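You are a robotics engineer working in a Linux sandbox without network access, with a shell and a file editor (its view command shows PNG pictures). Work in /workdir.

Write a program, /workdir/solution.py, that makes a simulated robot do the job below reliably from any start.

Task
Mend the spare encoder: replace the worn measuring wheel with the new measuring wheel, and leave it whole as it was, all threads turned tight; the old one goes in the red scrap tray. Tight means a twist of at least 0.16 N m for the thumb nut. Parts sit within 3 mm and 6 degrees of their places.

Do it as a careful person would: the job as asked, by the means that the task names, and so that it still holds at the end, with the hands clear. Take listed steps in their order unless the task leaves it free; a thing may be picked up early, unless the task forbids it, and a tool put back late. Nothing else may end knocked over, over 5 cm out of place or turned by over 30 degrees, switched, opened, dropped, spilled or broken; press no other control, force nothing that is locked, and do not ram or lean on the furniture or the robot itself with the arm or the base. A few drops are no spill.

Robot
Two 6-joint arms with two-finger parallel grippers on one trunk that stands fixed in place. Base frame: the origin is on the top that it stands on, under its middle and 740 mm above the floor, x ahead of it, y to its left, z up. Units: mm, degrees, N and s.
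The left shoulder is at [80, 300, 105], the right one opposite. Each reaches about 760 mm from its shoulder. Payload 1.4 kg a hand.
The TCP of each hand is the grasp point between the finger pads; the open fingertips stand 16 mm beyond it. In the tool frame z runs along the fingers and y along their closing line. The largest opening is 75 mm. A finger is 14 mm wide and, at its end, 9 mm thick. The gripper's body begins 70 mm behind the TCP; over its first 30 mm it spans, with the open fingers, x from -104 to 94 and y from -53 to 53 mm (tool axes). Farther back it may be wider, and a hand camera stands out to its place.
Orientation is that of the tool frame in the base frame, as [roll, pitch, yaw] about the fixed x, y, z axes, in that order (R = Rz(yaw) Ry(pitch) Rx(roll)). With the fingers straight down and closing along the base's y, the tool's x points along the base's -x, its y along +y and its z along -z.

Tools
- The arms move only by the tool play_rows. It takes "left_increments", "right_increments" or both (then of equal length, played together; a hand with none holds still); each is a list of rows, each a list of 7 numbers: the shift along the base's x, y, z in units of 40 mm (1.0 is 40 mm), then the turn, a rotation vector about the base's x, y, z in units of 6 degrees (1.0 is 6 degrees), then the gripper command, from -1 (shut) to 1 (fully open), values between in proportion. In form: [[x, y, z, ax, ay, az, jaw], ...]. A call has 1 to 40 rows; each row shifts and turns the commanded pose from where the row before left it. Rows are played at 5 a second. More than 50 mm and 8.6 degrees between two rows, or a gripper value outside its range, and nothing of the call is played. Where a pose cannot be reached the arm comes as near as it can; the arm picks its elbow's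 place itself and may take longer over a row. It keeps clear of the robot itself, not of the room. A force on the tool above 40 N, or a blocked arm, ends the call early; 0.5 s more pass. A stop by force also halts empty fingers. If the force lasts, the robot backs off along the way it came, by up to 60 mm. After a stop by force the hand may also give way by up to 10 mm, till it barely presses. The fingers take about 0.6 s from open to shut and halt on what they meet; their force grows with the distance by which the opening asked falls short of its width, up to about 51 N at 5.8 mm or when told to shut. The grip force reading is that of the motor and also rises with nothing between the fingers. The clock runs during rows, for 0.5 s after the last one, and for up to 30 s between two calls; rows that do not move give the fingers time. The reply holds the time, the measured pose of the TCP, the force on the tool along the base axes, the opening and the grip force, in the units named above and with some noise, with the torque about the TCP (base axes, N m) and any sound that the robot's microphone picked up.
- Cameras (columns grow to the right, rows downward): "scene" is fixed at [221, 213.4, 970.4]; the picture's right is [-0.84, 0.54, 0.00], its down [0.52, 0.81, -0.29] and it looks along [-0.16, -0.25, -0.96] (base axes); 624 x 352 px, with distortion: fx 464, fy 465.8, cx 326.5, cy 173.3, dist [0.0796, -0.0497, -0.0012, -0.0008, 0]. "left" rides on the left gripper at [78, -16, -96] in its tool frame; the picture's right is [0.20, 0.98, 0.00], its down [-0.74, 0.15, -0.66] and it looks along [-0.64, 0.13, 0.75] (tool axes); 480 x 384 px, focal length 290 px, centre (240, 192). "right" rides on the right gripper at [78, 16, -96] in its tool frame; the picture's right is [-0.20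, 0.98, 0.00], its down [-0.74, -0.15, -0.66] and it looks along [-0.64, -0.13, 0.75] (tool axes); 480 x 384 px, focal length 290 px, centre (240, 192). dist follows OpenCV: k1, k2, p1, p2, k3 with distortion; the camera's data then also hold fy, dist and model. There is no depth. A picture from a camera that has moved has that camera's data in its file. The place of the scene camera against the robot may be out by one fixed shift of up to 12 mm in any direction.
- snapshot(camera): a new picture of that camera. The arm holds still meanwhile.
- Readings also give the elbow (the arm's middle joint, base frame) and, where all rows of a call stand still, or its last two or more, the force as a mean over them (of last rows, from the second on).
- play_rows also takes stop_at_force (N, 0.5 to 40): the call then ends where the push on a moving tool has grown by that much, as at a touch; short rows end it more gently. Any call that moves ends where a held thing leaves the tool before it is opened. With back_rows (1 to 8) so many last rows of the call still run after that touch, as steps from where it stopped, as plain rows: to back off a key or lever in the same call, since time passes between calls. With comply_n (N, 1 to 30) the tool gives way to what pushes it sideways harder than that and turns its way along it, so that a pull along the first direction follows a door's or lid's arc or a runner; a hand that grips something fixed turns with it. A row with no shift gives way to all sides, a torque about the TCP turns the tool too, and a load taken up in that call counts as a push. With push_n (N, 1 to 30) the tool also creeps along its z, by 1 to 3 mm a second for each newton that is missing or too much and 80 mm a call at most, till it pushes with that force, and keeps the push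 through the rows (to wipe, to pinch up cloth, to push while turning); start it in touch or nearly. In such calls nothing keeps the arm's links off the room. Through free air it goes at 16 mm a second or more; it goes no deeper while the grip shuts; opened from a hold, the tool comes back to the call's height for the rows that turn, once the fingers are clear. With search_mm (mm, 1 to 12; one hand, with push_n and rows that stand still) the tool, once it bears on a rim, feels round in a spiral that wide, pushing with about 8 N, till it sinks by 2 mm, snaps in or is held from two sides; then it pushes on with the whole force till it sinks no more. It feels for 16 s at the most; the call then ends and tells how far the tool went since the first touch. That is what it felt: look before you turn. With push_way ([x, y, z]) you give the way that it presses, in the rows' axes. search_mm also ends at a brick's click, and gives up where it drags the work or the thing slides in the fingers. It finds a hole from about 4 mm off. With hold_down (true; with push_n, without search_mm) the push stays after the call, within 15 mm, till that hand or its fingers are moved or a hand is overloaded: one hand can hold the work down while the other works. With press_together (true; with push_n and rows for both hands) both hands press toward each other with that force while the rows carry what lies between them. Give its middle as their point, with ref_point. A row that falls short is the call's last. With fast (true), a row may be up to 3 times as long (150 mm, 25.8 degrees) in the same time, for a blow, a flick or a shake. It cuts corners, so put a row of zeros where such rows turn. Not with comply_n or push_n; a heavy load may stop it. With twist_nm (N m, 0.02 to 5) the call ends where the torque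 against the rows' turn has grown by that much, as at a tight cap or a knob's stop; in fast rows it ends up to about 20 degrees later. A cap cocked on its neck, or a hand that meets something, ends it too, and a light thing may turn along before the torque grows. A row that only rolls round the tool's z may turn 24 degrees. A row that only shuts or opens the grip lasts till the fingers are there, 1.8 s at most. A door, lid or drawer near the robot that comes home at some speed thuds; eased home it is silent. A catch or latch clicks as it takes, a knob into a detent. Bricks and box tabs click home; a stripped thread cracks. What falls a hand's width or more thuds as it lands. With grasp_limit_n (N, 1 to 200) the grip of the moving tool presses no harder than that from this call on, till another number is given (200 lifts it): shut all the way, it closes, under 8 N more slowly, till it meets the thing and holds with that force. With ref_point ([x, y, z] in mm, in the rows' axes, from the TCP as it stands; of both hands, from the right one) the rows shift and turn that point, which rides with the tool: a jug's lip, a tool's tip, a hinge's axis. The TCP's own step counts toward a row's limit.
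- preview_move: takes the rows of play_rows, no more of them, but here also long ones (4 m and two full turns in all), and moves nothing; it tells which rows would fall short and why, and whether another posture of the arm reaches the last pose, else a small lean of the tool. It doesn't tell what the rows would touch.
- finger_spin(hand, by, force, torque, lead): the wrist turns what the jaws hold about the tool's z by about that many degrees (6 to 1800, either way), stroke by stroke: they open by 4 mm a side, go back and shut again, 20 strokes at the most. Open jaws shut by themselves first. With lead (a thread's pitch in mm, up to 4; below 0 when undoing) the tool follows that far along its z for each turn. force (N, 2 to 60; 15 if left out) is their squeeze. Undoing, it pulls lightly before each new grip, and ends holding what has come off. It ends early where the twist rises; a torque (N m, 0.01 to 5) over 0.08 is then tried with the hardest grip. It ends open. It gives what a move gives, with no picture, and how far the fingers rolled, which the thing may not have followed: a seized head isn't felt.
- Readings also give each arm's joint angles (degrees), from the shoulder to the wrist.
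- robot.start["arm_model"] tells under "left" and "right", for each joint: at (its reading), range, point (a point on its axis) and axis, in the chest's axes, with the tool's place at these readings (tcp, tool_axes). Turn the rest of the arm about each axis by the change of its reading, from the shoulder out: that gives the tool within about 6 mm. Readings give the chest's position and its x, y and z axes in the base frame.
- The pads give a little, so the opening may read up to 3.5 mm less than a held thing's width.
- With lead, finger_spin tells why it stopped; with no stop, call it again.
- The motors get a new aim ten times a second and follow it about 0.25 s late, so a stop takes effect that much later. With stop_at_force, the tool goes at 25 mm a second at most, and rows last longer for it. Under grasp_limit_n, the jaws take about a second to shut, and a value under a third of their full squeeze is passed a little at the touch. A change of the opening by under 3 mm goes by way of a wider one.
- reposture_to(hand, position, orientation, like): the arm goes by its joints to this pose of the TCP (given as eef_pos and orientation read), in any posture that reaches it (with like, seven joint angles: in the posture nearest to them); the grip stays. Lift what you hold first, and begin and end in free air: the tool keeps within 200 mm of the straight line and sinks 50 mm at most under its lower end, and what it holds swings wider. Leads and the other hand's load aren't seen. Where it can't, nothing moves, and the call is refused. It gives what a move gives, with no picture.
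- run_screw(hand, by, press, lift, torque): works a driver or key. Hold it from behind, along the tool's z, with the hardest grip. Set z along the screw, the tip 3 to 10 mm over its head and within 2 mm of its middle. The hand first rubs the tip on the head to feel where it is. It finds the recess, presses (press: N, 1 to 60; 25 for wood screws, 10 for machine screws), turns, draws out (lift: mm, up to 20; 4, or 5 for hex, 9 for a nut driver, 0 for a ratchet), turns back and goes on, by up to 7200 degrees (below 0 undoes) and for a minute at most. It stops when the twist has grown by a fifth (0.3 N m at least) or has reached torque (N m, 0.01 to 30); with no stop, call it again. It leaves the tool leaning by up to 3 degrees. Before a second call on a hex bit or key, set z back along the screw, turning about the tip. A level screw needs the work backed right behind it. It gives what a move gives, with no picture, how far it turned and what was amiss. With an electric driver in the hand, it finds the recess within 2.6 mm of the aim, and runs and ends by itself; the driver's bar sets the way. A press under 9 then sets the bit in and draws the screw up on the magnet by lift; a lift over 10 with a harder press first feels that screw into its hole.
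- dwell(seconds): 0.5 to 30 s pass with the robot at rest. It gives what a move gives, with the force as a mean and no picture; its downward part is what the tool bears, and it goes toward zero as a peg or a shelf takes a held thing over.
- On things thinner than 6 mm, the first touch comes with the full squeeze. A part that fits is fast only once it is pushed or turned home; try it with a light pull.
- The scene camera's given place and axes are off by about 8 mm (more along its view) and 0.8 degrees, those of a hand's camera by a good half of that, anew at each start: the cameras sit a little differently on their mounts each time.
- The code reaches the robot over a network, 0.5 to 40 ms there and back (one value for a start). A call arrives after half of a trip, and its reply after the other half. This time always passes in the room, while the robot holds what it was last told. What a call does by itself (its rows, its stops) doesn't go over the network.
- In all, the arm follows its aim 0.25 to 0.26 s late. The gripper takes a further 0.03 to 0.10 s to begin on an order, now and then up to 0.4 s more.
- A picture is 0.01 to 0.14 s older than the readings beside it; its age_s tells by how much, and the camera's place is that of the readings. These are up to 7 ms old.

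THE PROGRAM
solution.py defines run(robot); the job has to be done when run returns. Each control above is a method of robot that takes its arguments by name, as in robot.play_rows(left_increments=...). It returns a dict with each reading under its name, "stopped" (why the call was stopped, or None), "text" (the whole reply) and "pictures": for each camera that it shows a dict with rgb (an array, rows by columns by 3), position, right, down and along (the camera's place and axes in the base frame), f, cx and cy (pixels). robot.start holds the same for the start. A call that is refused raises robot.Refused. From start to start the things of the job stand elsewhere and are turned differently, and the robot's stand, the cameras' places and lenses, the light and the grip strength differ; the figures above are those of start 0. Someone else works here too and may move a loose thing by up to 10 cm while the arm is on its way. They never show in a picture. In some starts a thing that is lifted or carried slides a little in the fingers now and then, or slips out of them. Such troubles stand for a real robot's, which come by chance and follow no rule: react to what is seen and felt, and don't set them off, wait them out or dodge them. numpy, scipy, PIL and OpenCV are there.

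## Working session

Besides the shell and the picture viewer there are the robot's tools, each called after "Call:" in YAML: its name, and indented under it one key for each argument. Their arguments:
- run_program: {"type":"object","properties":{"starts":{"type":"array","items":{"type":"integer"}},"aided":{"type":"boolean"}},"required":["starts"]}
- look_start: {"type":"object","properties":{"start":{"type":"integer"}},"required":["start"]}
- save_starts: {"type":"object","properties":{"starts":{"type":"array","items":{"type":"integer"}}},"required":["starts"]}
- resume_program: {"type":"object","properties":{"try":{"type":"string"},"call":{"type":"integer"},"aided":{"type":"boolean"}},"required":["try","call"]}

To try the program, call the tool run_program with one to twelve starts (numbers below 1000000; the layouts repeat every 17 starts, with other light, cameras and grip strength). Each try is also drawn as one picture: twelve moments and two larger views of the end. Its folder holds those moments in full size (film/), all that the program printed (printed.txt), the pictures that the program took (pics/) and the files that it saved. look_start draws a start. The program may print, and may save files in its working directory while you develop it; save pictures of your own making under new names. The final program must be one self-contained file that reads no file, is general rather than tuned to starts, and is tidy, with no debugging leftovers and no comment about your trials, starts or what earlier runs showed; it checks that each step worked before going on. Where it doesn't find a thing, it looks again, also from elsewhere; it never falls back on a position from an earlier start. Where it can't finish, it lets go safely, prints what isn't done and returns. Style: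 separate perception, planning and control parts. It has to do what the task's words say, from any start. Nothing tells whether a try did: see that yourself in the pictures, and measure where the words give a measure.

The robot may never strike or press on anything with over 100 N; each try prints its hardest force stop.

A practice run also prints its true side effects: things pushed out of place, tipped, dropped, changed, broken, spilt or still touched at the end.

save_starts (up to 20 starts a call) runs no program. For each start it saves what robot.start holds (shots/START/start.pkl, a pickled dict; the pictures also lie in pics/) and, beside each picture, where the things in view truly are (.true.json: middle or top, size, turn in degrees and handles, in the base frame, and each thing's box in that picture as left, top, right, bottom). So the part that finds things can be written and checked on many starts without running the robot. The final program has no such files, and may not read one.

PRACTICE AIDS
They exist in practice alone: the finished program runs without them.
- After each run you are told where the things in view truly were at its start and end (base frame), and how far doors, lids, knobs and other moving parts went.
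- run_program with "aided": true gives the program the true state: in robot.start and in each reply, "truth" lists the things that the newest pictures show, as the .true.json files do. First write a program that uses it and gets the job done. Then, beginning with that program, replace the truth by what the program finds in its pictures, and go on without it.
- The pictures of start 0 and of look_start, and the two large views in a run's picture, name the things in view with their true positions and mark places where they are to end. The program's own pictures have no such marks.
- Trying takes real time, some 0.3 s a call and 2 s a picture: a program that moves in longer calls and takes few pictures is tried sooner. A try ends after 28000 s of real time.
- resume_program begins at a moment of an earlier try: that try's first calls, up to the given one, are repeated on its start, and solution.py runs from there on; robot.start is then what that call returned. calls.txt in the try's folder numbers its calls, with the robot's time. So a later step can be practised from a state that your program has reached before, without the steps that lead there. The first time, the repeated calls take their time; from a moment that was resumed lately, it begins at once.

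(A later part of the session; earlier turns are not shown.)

```bash
cd /workdir && ls && wc -l src/*.py && cat dev/build.sh && cat dev/ed.py && cat dev/t70.py
```

```text
__pycache__
dev
final_v1.py
final_v2.py
pics
runs
shots
solution.py
src
src_v1
src_v2
src_v3
src_v4
src_v5
src_v6
src_v7
start0
  106 src/a_geometry.py
  233 src/b_edges.py
  308 src/c_models.py
  108 src/d_table.py
  315 src/e_planning.py
  295 src/f_control.py
  606 src/z_job.py
 1971 total
#!/bin/bash
# build.sh [final]
cd /workdir
if [ "$1" = final ]; then cat src/[a-z]_*.py | grep -v "# DEBUG" > solution.py; else cat src/[a-z]_*.py dev/tail.py > solution.py; fi
python3 -m py_compile solution.py && wc -l solution.py
def sub(path, old, new, count=1):
    s=open(path).read(); assert s.count(old)>=1, (path, old[:60]); 
    if count==1: assert s.count(old)==1, (path, old[:60], s.count(old))
    open(path,'w').write(s.replace(old,new))
def cut(path, a, b, new):
    s=open(path).read(); i=s.index(a); k=s.index(b,i); open(path,'w').write(s[:i]+new+s[k:])
A,B,C,D,E,F,Z=['/workdir/src/'+n+'.py' for n in ('a_geometry','b_edges','c_models','d_table','e_planning','f_control','z_job')]
exec(open('/workdir/dev/load.py').read())
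L=pickle.load(open('/workdir/runs/042_start380/log.pkl','rb'))
st=L[0][2]
mount=find_mount(Picture(st['pictures']['left']),'left',75.0).pose
def state(i):
    j=i
    while 'left_eef_pos' not in L[j][2]: j-=1
    return L[j][2]
import re
first=Picture(st['pictures']['scene'])
plate=TopView(first,first.stated_pose,PLATE_TOP).plate(); print(plate)
err=np.array([-2.6,7.9,-5.4,3.8,-1.8,-0.5]); tiles=[]
for i in (167,172,177):
    s=state(i); tool=nudged(reading(s,'left'),err[:3],err[3:])
    p=Picture(L[i][2]['pictures']['left']); cover_fingers(p,mount,s['left_grip_width'])
    for stack in ([],[(WORN_WHEEL,66.)],[(WORN_WHEEL,76.)],[(WORN_WHEEL,86.)],[(WORN_WHEEL,100.)]):
        f=find_encoder(p,tool@mount,plate,stack)
        t=plate@inverse(f.pose)@tool
        print(i,[h for _,h in stack],round(f.share,2),f.support,difference(reading(s,'left'),t))
        if stack and stack[0][1]==86: good=t
    cam=good@mount
    h=find_on_spindle(p,cam,plate,WORN_WHEEL); print(h)
    g=find_part(p,cam,WORN_WHEEL,raised(plate,86),(2,2,5,5,5),10); print('part',g.share,g.support,place_of(g.pose)-place_of(plate),tilt_of(g.pose))
    g2=find_outline(p,cam,WORN_WHEEL,raised(plate,86),10); print('outline',g2.share,g2.support,place_of(g2.pose)-place_of(plate),tilt_of(g2.pose))
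    tiles.append(draw(p,cam,[(encoder_model([(WORN_WHEEL,86.)]),plate),(part_model(WORN_WHEEL),g.pose),(outline_model(WORN_WHEEL),g2.pose)],(240,100,130),S=500))
save(tiles,3)
```

```bash
cd /workdir && cat src/a_geometry.py src/b_edges.py
```

```text
"""Replace the measuring wheel of the spare encoder.

The arms' readings are only roughly true, so every close move is aimed by the hand's own camera:
models of the fingers, the encoder and the loose parts are fitted to the edges in its pictures.

Parts: geometry, perception, planning, control, the job.  Units: mm, degrees, N, N m.
"""
from dataclasses import dataclass, replace
from itertools import chain, product

import cv2
import numpy as np
from scipy.ndimage import map_coordinates
from scipy.spatial.transform import Rotation


class Trouble(Exception):
    """A step did not work and cannot be put right."""


class Retry(Exception):
    """A step did not work, but may when begun anew."""


# =====================================================================================
# Geometry: poses are 4 x 4 matrices
# =====================================================================================

def pose(position=(0, 0, 0), turn=(0, 0, 0)):
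    """Pose from a position and a rotation vector."""
    matrix = np.eye(4)
    matrix[:3, :3] = Rotation.from_rotvec(np.asarray(turn, float), degrees=True).as_matrix()
    matrix[:3, 3] = position
    return matrix


def pose_from_axes(position, x, y, z):
    matrix = pose(position)
    matrix[:3, :3] = Rotation.from_matrix(np.array([x, y, z], float).T).as_matrix()
    return matrix


def inverse(matrix):
    return np.linalg.inv(matrix)


def carry(matrix, points):
    return np.asarray(points, float) @ matrix[:3, :3].T + matrix[:3, 3]


def place_of(matrix):
    return matrix[:3, 3].copy()


def difference(start, end):
    """Shift and rotation vector, both in the outer axes, that lead from one pose to another."""
    turn = Rotation.from_matrix(end[:3, :3] @ start[:3, :3].T).as_rotvec(degrees=True)
    return np.r_[end[:3, 3] - start[:3, 3], turn]


def nudged(matrix, shift=(0, 0, 0), turn=(0, 0, 0), pivot=None):
    """The pose turned about a pivot (its own origin by default) and shifted, in the outer axes."""
    pivot = place_of(matrix) if pivot is None else np.asarray(pivot, float)
    return pose(pivot + shift, turn) @ pose(-pivot) @ matrix


def raised(matrix, height):
    return nudged(matrix, (0, 0, height))


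def tool_pose(position, heading, lean=0.0):
    """Fingers down, the camera looking towards the heading; a lean swings the tips that way."""
    return pose(position, (0, 0, heading)) @ pose(turn=(0, 180 - lean, 0))


def bearing(vector):
    return float(np.degrees(np.arctan2(vector[1], vector[0])))


def direction(angle):
    angle = np.radians(angle)
    return np.stack([np.cos(angle), np.sin(angle), np.zeros_like(angle)], -1)


def heading_of(tool):
    return wrapped(bearing(tool[:3, 1]) - 90)


def lean_of(tool):
    return float(np.degrees(np.arctan2(tool[:3, 2] @ direction(heading_of(tool)), -tool[2, 2])))


def tilt_of(matrix):
    return float(np.degrees(np.arccos(np.clip(matrix[2, 2], -1, 1))))


def is_upright(matrix):
    return tilt_of(matrix) < 7


def wrapped(angle, period=360.0):
    return (angle + period / 2) % period - period / 2


def length(vector):
    return float(np.linalg.norm(vector))


# =====================================================================================
# Perception: pictures, and fitting a model's edges to them
# =====================================================================================

class Picture:
    """An undistorted picture with the channels in which edges are sought."""

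    def __init__(self, data):
        self.focal = np.array([data["f"], data.get("fy", data["f"])], float)
        self.centre = np.array([data["cx"], data["cy"]], float) - 0.5
        self.stated_pose = pose_from_axes(data["position"], data["right"], data["down"], data["along"])
        rgb = np.ascontiguousarray(data["rgb"], np.uint8)
        if data.get("dist") is not None:
            lens = np.diag([*self.focal, 1.0])
            lens[:2, 2] = self.centre
            rgb = cv2.undistort(rgb, lens, np.asarray(data["dist"], float))
        self.rgb = rgb.astype(np.float32)
        self.size = np.array(rgb.shape[1::-1])
        grey = self.rgb.mean(2)
        red, green, blue = self.rgb.transpose(2, 0, 1)
        self.channels = {"light": 2.5 * grey / np.percentile(grey, 75), "shade": np.log(grey + 10),
                         "blue": 2 * np.log((blue + 8) / (red + 8)), "gold": 2 * (green - blue) / (grey + 10)}
        self.covered = np.zeros(grey.shape, bool)
        self.backdrop = None        # an earlier picture from the same place
        self._slopes = {}

    def project(self, points):
        """Pixels of points given in the camera's frame."""
        return points[..., :2] / np.maximum(points[..., 2:], 1.0) * self.focal + self.centre

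    def shows(self, pixels):
        inside = ((pixels > 3) & (pixels < self.size - 4)).all(-1)
        column, row = np.moveaxis(np.clip(pixels, 0, self.size - 1).astype(int), -1, 0)
        return inside & ~self.covered[row, column]

    def cover(self, points, margin=4):
        """Mark as hidden the convex outline of points given in the camera's frame."""
        if points[:, 2].max() < 30:
            return
        mask = np.zeros(self.covered.shape, np.uint8)
        hull = cv2.convexHull(np.clip(self.project(points), -2000, 2000).round().astype(np.int32))
        cv2.fillConvexPoly(mask, hull, 1)
        cv2.polylines(mask, [hull], True, 1, 2 * margin)
        self.covered |= mask > 0

    def sample(self, channel, pixels):
        return map_coordinates(self.channels[channel], [pixels[..., 1], pixels[..., 0]], order=1, mode="nearest")

    def slopes(self, channel, blur):
        """How a blurred channel rises to the right and downwards."""
        if (channel, blur) not in self._slopes:
            smooth = cv2.GaussianBlur(self.channels[channel], (0, 0), blur)
            self._slopes[channel, blur] = np.gradient(smooth)[::-1]
        return self._slopes[channel, blur]


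@dataclass
class Edge:
    """Points on a model's edge.  The channel rises (sign 1), falls (-1) or just changes (0) outwards."""
    points: np.ndarray
    along: np.ndarray
    outward: np.ndarray
    channel: str
    sign: int

    def only(self, keep):
        return Edge(self.points[keep], self.along[keep], self.outward[keep], self.channel, self.sign)

    def in_picture(self, picture, in_camera):
        """The points' pixels and the edge's outward normals there."""
        pixels, ahead, outside = (picture.project(carry(in_camera, self.points + 0.1 * step))
                                  for step in (0, self.along, self.outward))
        normals = (ahead - pixels)[:, ::-1] * [1, -1]
        normals /= np.linalg.norm(normals, axis=1, keepdims=True) + 1e-12
        return pixels, normals * np.sign(((outside - pixels) * normals).sum(1, keepdims=True))


def line_edge(start, end, outward, count, channel, sign, trim=0.1):
    start, end = np.asarray(start, float), np.asarray(end, float)
    points = start + np.linspace(trim, 1 - trim, count)[:, None] * (end - start)
    along = np.tile((end - start) / length(end - start), (count, 1))
    return Edge(points, along, np.tile(np.asarray(outward, float), (count, 1)), channel, sign)


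def ring_edge(eye, radius, height, side, channel, sign, count=48, middle=(0, 0)):
    """A level circle: its "near" or "far" half as seen from the eye, or "all" of it."""
    angles = np.arange(count) * 360 / count
    outward = direction(angles)
    edge = Edge(outward * radius + [*middle, height], direction(angles + 90), outward, channel, sign)
    facing = outward[:, :2] @ (eye[:2] - middle) - radius
    return edge.only({"near": facing > 0, "far": facing <= 0, "all": np.ones(count, bool)}[side])


def outline_edges(eye, radius, foot, top, channel, sign):
    """The outline of an upright cylinder, wherever the eye is."""
    edges = []
    for height, facing in ((top, 1), (foot, -1)):
        side = "far" if (eye[2] - height) * facing > 0 else "near"
        edges.append(ring_edge(eye, radius, height, side, channel, sign, int(1.5 * radius) + 16))
        edges[-1].outward[:, 2] = facing
    if length(eye[:2]) > radius:
        grazing = np.degrees(np.arccos(radius / length(eye[:2])))
        for outward in direction(bearing(eye) + np.array([-grazing, grazing])):
            ends = [radius * outward + [0, 0, height] for height in (foot, top)]
            edges.append(line_edge(*ends, outward, 3, channel, sign, 0.2))
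    return edges


def behind_cylinders(points, eye, cylinders, margin=1.5):
    """Which points are hidden by upright cylinders (radius, foot, top) on the z axis, their own apart."""
    sight = eye - points
    closest = -(points[:, :2] * sight[:, :2]).sum(1) / (sight[:, :2] ** 2).sum(1)
    spread = np.linalg.norm(points[:, :2], axis=1)
    hidden = np.zeros(len(points), bool)
    for radius, foot, top in cylinders:
        enter, leave = np.sort([(level - points[:, 2]) / (sight[:, 2] + 1e-9) for level in (foot, top)], axis=0).clip(0)
        nearest = points[:, :2] + np.clip(closest, enter, leave)[:, None] * sight[:, :2]
        own = (spread < radius + margin) & (points[:, 2] > foot - 1) & (points[:, 2] < top + 1)
        hidden |= ~own & (leave * np.abs(sight[:, 2]) > 1) & (np.linalg.norm(nearest, axis=1) < radius + margin)
    return hidden


def cylinder_points(radius, foot, top):
    ring = direction(np.arange(0, 360, 15.0)) * radius
    return np.vstack([ring + [0, 0, foot], ring + [0, 0, top]])


def strongest_steps(picture, edge, pixels, normals, reach):
    """Along each normal: the offset and the strength of the best step of the edge's kind."""
    offsets = np.arange(-reach - 1.5, reach + 1.51, 0.5)
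    line = pixels[:, None] + offsets[:, None] * normals[:, None]
    sideways = (normals[:, ::-1] * [1, -1])[:, None]
    profile = np.mean([picture.sample(edge.channel, line + k * sideways) for k in (-1, 0, 1)], 0)
    slope = (profile[:, 4:] + profile[:, 3:-1] - profile[:, 1:-3] - profile[:, :-4]) / 2
    slope = slope * edge.sign if edge.sign else np.abs(slope)
    before, here, after, offsets = slope[:, :-2], slope[:, 1:-1], slope[:, 2:], offsets[3:-3]
    merit = here * (here >= before) * (here >= after) * np.exp(-0.5 * (offsets / reach) ** 2)
    best = np.arange(len(pixels)), merit.argmax(1)
    bend = np.minimum(before[best] - 2 * here[best] + after[best], -1e-6)
    return offsets[best[1]] + 0.25 * (before[best] - after[best]) / bend, np.where(merit[best] > 0, here[best], 0)


@dataclass
class Fit:
    """A fitted pose, the share of the visible model points that lie on an edge, and their number."""
    pose: np.ndarray
    share: float
    support: float

    @property
    def majority(self):
        """By how many the points on an edge outnumber the others."""
        return self.support * (2 - 1 / max(self.share, 0.01))


def visible_edges(picture, model, in_camera):
    """(edge, pixels, normals) for what the picture can show of a model."""
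    found = []
    for edge in model(place_of(inverse(in_camera))):
        pixels, normals = edge.in_picture(picture, in_camera)
        keep = picture.shows(pixels)
        if keep.any():
            found.append((edge.only(keep), pixels[keep], normals[keep]))
    return found


def fit_model(picture, camera, model, start, doubt, reaches=(8, 5, 3, 2, 1.5), expected=None, pivot=None):
    """Pose of a model (a function from the eye's place to edges) that lays it on the picture's edges.

    All poses share one frame.  The doubt says, for each shift and each turn about the pivot,
    how far the model may be from where it is expected.
    """
    expected = start if expected is None else expected
    pivot = place_of(expected) if pivot is None else pivot
    to_camera, stiffness = inverse(camera), 1 / np.asarray(doubt, float) ** 2
    state = difference(pose(pivot), start @ inverse(expected) @ pose(pivot))

    def placed(change):
        return nudged(expected, change[:3], change[3:], pivot)

    misses, shown = np.zeros(0), 0
    for reach in reaches:
        matches, shown = [np.zeros((0, 7))], 0
        for edge, pixels, normals in visible_edges(picture, model, to_camera @ placed(state)):
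            offsets, strengths = strongest_steps(picture, edge, pixels, normals, reach)
            matches.append(np.c_[edge.points, pixels + normals * offsets[:, None], normals][strengths > 0.08])
            shown += len(pixels)
        points, targets, normals = np.split(np.vstack(matches), [3, 5], axis=1)

        def gaps(change):
            return ((picture.project(carry(to_camera @ placed(change), points)) - targets) * normals).sum(1)

        misses = gaps(state)
        slopes = np.stack([(gaps(state + 0.01 * step) - misses) / 0.01 for step in np.eye(6)], 1)
        scale, step = reach / 4, np.zeros(6)
        for _ in range(6):
            weights = 1 / (scale ** 2 + (misses + slopes @ step) ** 2) / 2
            normal_matrix = slopes.T @ (slopes * weights[:, None]) + np.diag(stiffness)
            step = -np.linalg.solve(normal_matrix, slopes.T @ (weights * misses) + stiffness * state)
        state = state + step
        misses = gaps(state)
    support = int((np.abs(misses) < 0.7).sum())
    return Fit(placed(state), support / max(shown, 1), support)


def agreement(picture, camera, model, place, tolerance, full_step):
    """For each visible point of a model, from 0 to 1, how clearly an edge runs there."""
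    steps = [strongest_steps(picture, *seen, 2.5 * tolerance)
             for seen in visible_edges(picture, model, inverse(camera) @ place)]
    return np.concatenate([np.zeros(0)] + [np.minimum(strength / full_step, 1) * np.exp(-(offset / tolerance) ** 2)
                                           for offset, strength in steps])


def swing_onto_edges(picture, camera, model, start, span, blur=2.5):
    """The model swung about the camera, by up to span pixels, to where its edges answer best."""
    shifts = np.stack(np.meshgrid(*[np.arange(-span, span + 1, 2)] * 2), -1).reshape(-1, 1, 2)
    score = -2e-4 * (shifts[:, 0] ** 2).sum(1) / span
    seen = visible_edges(picture, model, inverse(camera) @ start)
    if not seen:
        return start
    for edge, pixels, normals in seen:
        column, row = np.moveaxis(np.clip(pixels + shifts, 0, picture.size - 1).round().astype(int), -1, 0)
        right, down = picture.slopes(edge.channel, blur)
        slope = right[row, column] * normals[:, 0] + down[row, column] * normals[:, 1]
        slope = slope * edge.sign if edge.sign else np.abs(slope) / 2
        score = score + (np.tanh(slope / 0.08) * picture.shows(pixels + shifts)).sum(1)
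    middle = np.vstack([pixels for _, pixels, _ in seen]).mean(0)
    old, new = (camera[:3, :3] @ np.r_[(pixel - picture.centre) / picture.focal, 1]
                for pixel in (middle, middle + shifts[score.argmax(), 0]))
    turn = np.degrees(np.cross(old, new) / length(old) / length(new))
    return nudged(start, turn=turn, pivot=place_of(camera))
```

```bash
cd /workdir && cat src/c_models.py
```

```text
# =====================================================================================
# Perception: the shapes of the fingers, the encoder and its parts
# =====================================================================================

@dataclass(frozen=True)
class Part:
    """A turned part.  Its frame lies in the middle of its underside."""
    name: str
    colour: str
    solids: tuple           # upright cylinders: radius, foot, top
    rings: tuple            # circles that show sharply from above: radius, height, side, channel, sign
    outline: tuple          # cylinders whose outlines show from any side: radius, foot, top, channel, sign
    hollows: tuple          # dark circles on its ends: radius, height, channel
    tilts: tuple            # at which it can rest on a flat top
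    seat: float             # height of its underside on the encoder
    tip_height: float       # of the fingertips above its underside, in the usual grip
    grip_width: float
    grip_lean: float = 0.0  # leaning fingers let the arm reach higher
    hex_bore: bool = False
    either_way_up: bool = False

    @property
    def radius(self):
        return max(solid[0] for solid in self.solids)

    @property
    def height(self):
        return self.solids[-1][2]

    @property
    def tipping_angle(self):
        """The tilt from which it still falls back on its underside."""
        return float(np.degrees(np.arctan2(self.solids[0][0], self.height / 2)))

    def width_when(self, place):
        """A part that is more on its side than upright is gripped where it is widest."""
        return self.grip_width if tilt_of(place) < 45 else 2 * self.radius

    def middle(self, place):
        return carry(place, (0, 0, self.height / 2))

    def lowest(self, place):
        return min(carry(place, cylinder_points(*solid))[:, 2].min() for solid in self.solids)

    def footing(self, place):
        """The spot under its middle on the level that bears it."""
        return np.r_[self.middle(place)[:2], self.lowest(place)]

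    def settled(self, found):
        """A measured pose, made exactly level if the part seems to lie on one of its ends."""
        if is_upright(found):
            return pose(place_of(found))
        return self.set_on(self.footing(found), pose(turn=(180, 0, 0))) if tilt_of(found) > 165 else found

    def set_on(self, place, attitude):
        """The pose, turned like this one, in which the part rests on a place."""
        return nudged(attitude, place - self.footing(attitude))


@dataclass(frozen=True)
class Tray:
    name: str = "scrap tray"
    colour: str = "red"
    radius: float = 62.0
    height: float = 28.0
    floor: float = 4.0


TRAY = Tray()
NEW_WHEEL = Part("new wheel", "steel", solids=((31.5, 0.0, 12.0), (12.0, 12.0, 24.0)),
                 rings=((26.4, 11.9, "all", "light", 1), (30.4, 9.6, "near", "light", -1),
                        (31.4, 4.8, "near", "light", 1)),
                 outline=((29.8, 0.2, 11.8, "light", 0), (11.8, 13.2, 23.7, "light", 0)),
                 hollows=((26.4, 11.9, "light"), (6.3, 24.0, "light"), (6.3, 0.0, "light")), tilts=(0, 90, 180),
                 seat=66.0, tip_height=13.1, grip_width=24.0, grip_lean=8.0, hex_bore=True)
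WORN_WHEEL = replace(NEW_WHEEL, name="worn wheel", colour="dull", rings=NEW_WHEEL.rings[:1], either_way_up=True)
WASHER = Part("washer", "brass", solids=((15.0, 0.0, 10.0),),
              rings=((14.55, 9.2, "far", "gold", -1), (14.55, 0.7, "near", "gold", -1)),
              outline=((14.1, 0.3, 9.7, "gold", -1),), hollows=((4.3, 0.0, "light"), (4.3, 10.0, "light")),
              tilts=(0, 90), seat=90.0, tip_height=1.3, grip_width=29.0, either_way_up=True)
NUT = Part("thumb nut", "black", solids=((10.0, 0.0, 8.0), (16.5, 8.0, 21.0)),
           rings=((15.5, 20.9, "far", "light", 1), (15.9, 8.1, "near", "light", 1)),
           outline=((8.8, 0.2, 6.0, "shade", 1), (15.7, 8.3, 20.8, "shade", 1)), hollows=((4.0, 0.0, "shade"),),
           tilts=(0, 39, 90, 180), seat=100.0, tip_height=6.0, grip_width=33.5)
BORE_APOTHEM = 6.0

FOOT_PLATE_HALF = (33.0, 100.0)        # of the plate under each arm
FOOT_SOLIDS = ((42.0, 0.0, 150.0),)
TRUNK_SOLIDS = ((42.0, 0.0, 40.0), (34.0, 40.0, 100.0), (22.0, 100.0, 200.0), (22.0, 200.0, 400.0))
PLATE_HALF, PLATE_TOP = (47.6, 59.6), 10.0
PLATE_SCREWS = [(38.1 * i, 50.1 * k) for i in (-1, 1) for k in (-1, 1)]
GLAND_REACH, GLAND_TOP = 50.0, 44.0     # the cable gland points at one of the plate's long sides
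ENCODER_SOLIDS = ((37.0, 10.0, 22.0), (29.0, 22.0, 57.0), (10.0, 57.0, 66.0), (7.0, 66.0, 89.0), (4.0, 89.0, 110.0))
SHAFT_TOP, STUD_TOP = 86.0, 110.0      # where a wheel bears whose flats do not match, and one that is off centre
THREAD_START, PITCH = 107.0, 1.25      # where the nut's underside stands once it has taken the thread

# A finger's outline as its camera sees it, in tool axes, y counted outwards from its pad.
FINGER_OUTLINE = np.array([[-57.3, 2.7, -44.7], [-7.6, -0.37, 12.06], [5.2, 0.22, 15.83],
                           [6.7, 2.58, 15.14], [6.75, 7.46, -12.42], [6.9, 20.3, -43.4]])
FINGER_REACH, PAD_MIDDLE = 16.0, 10.0


def designed_mount(side):
    """The hand camera's pose in the tool frame, as designed."""
    k = 1 if side == "left" else -1
    return pose_from_axes((78.25, -16.2 * k, -96.0), (0.2032 * k, 0.9791, 0.001),
                          (-0.7385, 0.153 * k, -0.6566), (-0.643, 0.1335 * k, 0.7543))


def finger_outlines(opening):
    return [FINGER_OUTLINE * [1, side, 1] + [0, side * opening / 2, 0] for side in (-1, 1)]


def finger_model(opening):
    edges = []
    for side, corners in zip((-1, 1), finger_outlines(opening)):
        outwards = [(0, -side, 0), (0, -side, 0), (0, 0, 1), (0, side, 0), (0, side, 0)]
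        edges += [line_edge(corners[k], corners[k + 1], outwards[k], count, "light", 1, 0.3 if k == 2 else 0.15)
                  for k, count in enumerate((14, 5, 3, 7, 10))]
    return lambda eye: edges


def bore_edges():
    corners = direction(np.arange(-30.0, 331, 60)) * BORE_APOTHEM / np.cos(np.pi / 6) + [0, 0, NEW_WHEEL.height]
    return [line_edge(corners[k], corners[k + 1], direction(60.0 * k), 5, "light", 1, 0.2) for k in range(6)]


def unhidden(edges, eye, solids):
    return [edge.only(~behind_cylinders(edge.points, eye, solids)) for edge in edges]


def encoder_solids(stack):
    """The cylinders of the encoder and of the (part, height) pairs on its spindle."""
    return [*ENCODER_SOLIDS, *((radius, foot + height, top + height)
                               for part, height in stack for radius, foot, top in part.solids)]


def part_model(part, others=()):
    return lambda eye: unhidden([ring_edge(eye, *ring) for ring in part.rings], eye, [*part.solids, *others])


def outline_model(part):
    """A part as it shows from any side."""
    def model(eye):
        edges = [edge for cylinder in part.outline for edge in outline_edges(eye, *cylinder)]
        edges += [ring_edge(eye, radius, height, "all", channel, 1, int(1.5 * radius) + 10)
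                  for radius, height, channel in part.hollows
                  if (eye[2] - height) * (1 if height else -1) > 0.25 * length(eye)]
        return unhidden(edges, eye, part.solids)
    return model


def encoder_model(stack):
    """The encoder with these (part, height) pairs on its spindle."""
    def model(eye):
        edges = [ring_edge(eye, 36.8, 21.9, "far", "blue", 1), ring_edge(eye, 36.5, 10.5, "near", "blue", 1)]
        for axis, sign in ((0, 1), (0, -1), (1, 1), (1, -1)):
            outward, along = np.eye(3)[axis] * sign, np.eye(3)[1 - axis] * PLATE_HALF[1 - axis]
            middle = outward * PLATE_HALF[axis] + [0, 0, 2.9 if eye[axis] * sign > PLATE_HALF[axis] else 8.4]
            edges.append(line_edge(middle - along, middle + along, outward, 24, "blue", -1, 0.05))
        edges += [ring_edge(eye, 4.75, 12.6, "all", "blue", 1, 8, screw) for screw in PLATE_SCREWS]
        if stack and stack[0][1] < stack[0][0].seat + 3:      # a wheel above its seat may be cocked
            wheel, height = stack[0]
            edges += [ring_edge(eye, radius, level + height, *kind) for radius, level, *kind in wheel.rings[:2]]
        else:
            edges.append(ring_edge(eye, 10.2, 65.5, "near", "light", -1, 32))
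        return unhidden(edges, eye, encoder_solids(stack))
    return model


def cover_fingers(picture, mount, opening):
    for corners in finger_outlines(opening):
        root = corners[[0, 5]] + [0, 0, -25]
        picture.cover(carry(inverse(mount), corners[:5]))
        picture.cover(carry(inverse(mount), np.vstack([corners[[0, 4, 5]], root])))
    picture.covered[int(0.83 * picture.size[1]):] = True


def cover_solids(picture, camera, place, solids):
    for solid in solids:
        picture.cover(carry(inverse(camera) @ place, cylinder_points(*solid)))


def find_mount(picture, side, opening):
    """The hand camera's true pose in the tool frame, from where it sees the open fingers."""
    camera, model = designed_mount(side), finger_model(opening)
    picture.covered[int(0.83 * picture.size[1]):] = True
    fits = []
    for depth in (-10, 0, 10):
        start = swing_onto_edges(picture, camera, model, pose(camera[:3, 2] * depth), 24)
        fits.append(fit_model(picture, camera, model, start, (5, 3, 5, 0.35, 0.35, 0.35), (12, 8, 5, 3, 2, 1.5),
                              np.eye(4), place_of(camera)))
    best = best_of(fits)
    return Fit(inverse(best.pose) @ camera, best.share, best.support)


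def best_of(fits):
    return max(fits, key=lambda fit: fit.support)


def find_encoder(picture, camera, expected, stack):
    """Fit the encoder near where it is expected or, failing that, in a ring of places round there."""
    model = encoder_model(stack)

    def near(place, span):
        def fit(start, reaches):
            return fit_model(picture, camera, model, start, (12, 12, 12, 3, 3, 4), reaches, place, place_of(camera))

        coarse = best_of(fit(start, (14, 10, 6, 4, 2.5, 1.5, 1.5))
                         for start in (place, swing_onto_edges(picture, camera, model, place, span)))
        # The wheel's rings are easily taken for one another, which tilts the fit.
        starts = [place] + [nudged(coarse.pose, turn=tilt * camera[:3, 0]) for tilt in (-2, 2)]
        return best_of([coarse] + [fit(start, (3, 2, 1.5, 1.5)) for start in starts])

    fit = near(expected, 60)
    if fit.share > 0.8:
        return fit
    return best_of([fit] + [near(nudged(expected, 27 * direction(angle)), 30) for angle in np.arange(0.0, 360, 45)])


def find_part(picture, camera, part, expected, doubt, span):
    """Fit a part's rings, starting within span pixels of where it is expected."""
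    model = part_model(part)
    starts = [expected, swing_onto_edges(picture, camera, model, expected, span, 1.5)]
    return best_of(fit_model(picture, camera, model, start, (*doubt, 0.01), (6, 4, 3, 2, 1.5), expected)
                   for start in starts)


def find_outline(picture, camera, part, expected, span, turn_doubt=4):
    """Fit a part's outline near where it is expected; the support counts clear edges less the missing ones."""
    model, eye, middle = outline_model(part), place_of(camera), part.middle(expected)
    sight = part.middle(swing_onto_edges(picture, camera, model, expected, span, 2.0)) - eye
    seen_at = eye + sight * (middle[2] - eye[2]) / sight[2]
    start = nudged(expected, seen_at - middle)
    found = fit_model(picture, camera, model, start, (12, 12, 9, *[turn_doubt] * 3), (8, 5, 3, 2), start, seen_at).pose
    clearness = agreement(picture, camera, model, found, 1.2, 0.3)
    return Fit(found, clearness.sum() / max(len(clearness), 1), (clearness - 0.3).sum())


def find_lying(views, part, place):
    """Pose of a part that lies any way up near a place, or None; the (picture, camera) views are taken in turn."""
    def oddness(found):
        """Parts mostly lie on the flat, in one of their resting attitudes."""
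        unsteady = min(abs(tilt_of(found) - tilt) for tilt in part.tilts)
        above = part.lowest(found) - place[2]
        return np.interp(unsteady, (6, 14), (0, 4)) + np.interp(above, (-30, -20, -8, 6, 30), (40, 8, 0, 0, 4))

    turns = [(0, 0, 0), (0, 180, 0)] + [tilt * direction(angle) for tilt in (35, 65, 90, 120, 150)
                                        for angle in np.arange(0.0, 360, 30 if tilt == 90 else 45)]
    guesses = [(0.0, part.set_on(place, pose(turn=turn))) for turn in turns]
    for count, view in enumerate(views):
        span, turn_doubt = (24, 4) if count else (44, 15)
        fits = [(score, find_outline(*view, part, found, span, turn_doubt)) for score, found in guesses]
        guesses = sorted(((score + fit.support - oddness(fit.pose), fit.pose) for score, fit in fits),
                         key=lambda guess: -guess[0])[:12]
        print("lying", part.name, [(round(s), round(tilt_of(f)), round(bearing(f[:3, 2]))) for s, f in guesses[:7]], part.footing(guesses[0][1]), [round(f.share, 2) for _, f in fits if f.pose is guesses[0][1]])  # DEBUG
        if guesses[0][0] < 7 * (count + 1):
            return None
    found = guesses[0][1]
    same_both_ways = len(part.solids) == 1
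    return found @ pose((0, 0, part.height), (180, 0, 0)) if same_both_ways and tilt_of(found) > 90 else found


def find_held(picture, mount, part, hold):
    """A part's pose in the tool frame; it may have slid or swung between the pads.

    Depth and tilt show only faintly, so the former pose is kept as long as it suits the picture.
    """
    model = part_model(part)

    def clearness(place):
        return agreement(picture, mount, model, place, 1.2, 0.3).sum()

    def fit(swing, span):
        expected = nudged(hold, turn=(0, swing, 0), pivot=(0, 0, PAD_MIDDLE))
        return best_of(fit_model(picture, mount, model, start, (3, 0.7, 2, 1.5, 5, 0.01), (6, 4, 3, 2, 1.5), expected,
                                 (0, 0, PAD_MIDDLE))
                       for start in (expected, swing_onto_edges(picture, mount, model, expected, span, 1.5)))

    best = fit(0, 16)
    if best.share < 0.8:
        best = best_of([best] + [fit(swing, 24) for swing in (-40, -26, -13, 13, 26, 40)])
    return replace(best, pose=hold) if clearness(hold) > 0.75 * clearness(best.pose) else best


def find_on_spindle(picture, camera, encoder, part):
    """The height at which a part sits on the encoder's spindle, or None."""
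    heights = np.arange(part.seat, STUD_TOP + 1, 3.0)
    fit = best_of(fit_model(picture, camera, part_model(part, [(4.0, 0.0, STUD_TOP - height)]), raised(encoder, height),
                            (0.5, 0.5, 3, 0.5, 0.5, 0.01), (4, 2.5, 1.5)) for height in heights)
    print("spindle", part.name, difference(raised(encoder, part.seat), fit.pose), round(fit.share, 2), fit.support)  # DEBUG
    return max(fit.pose[2, 3], part.seat) if fit.share > 0.55 else None


def find_bore(picture, camera, place):
    """A wheel's pose turned so that its x points at a flat of the bore, and how clearly that shows."""
    def model(eye):
        return bore_edges()

    def contrast(fit):
        return agreement(picture, camera, model, fit.pose, 0.4, 0.5).sum()

    fits = [fit_model(picture, camera, model, place @ pose(turn=(0, 0, angle)), (0.7, 0.7, 0.7, 0.01, 0.01, 15),
                      (3, 2, 1.5, 1.2)) for angle in (-20, 0, 20)]
    best = max(fits, key=contrast)
    return nudged(place, turn=(0, 0, difference(place, best.pose)[5])), contrast(best)
```

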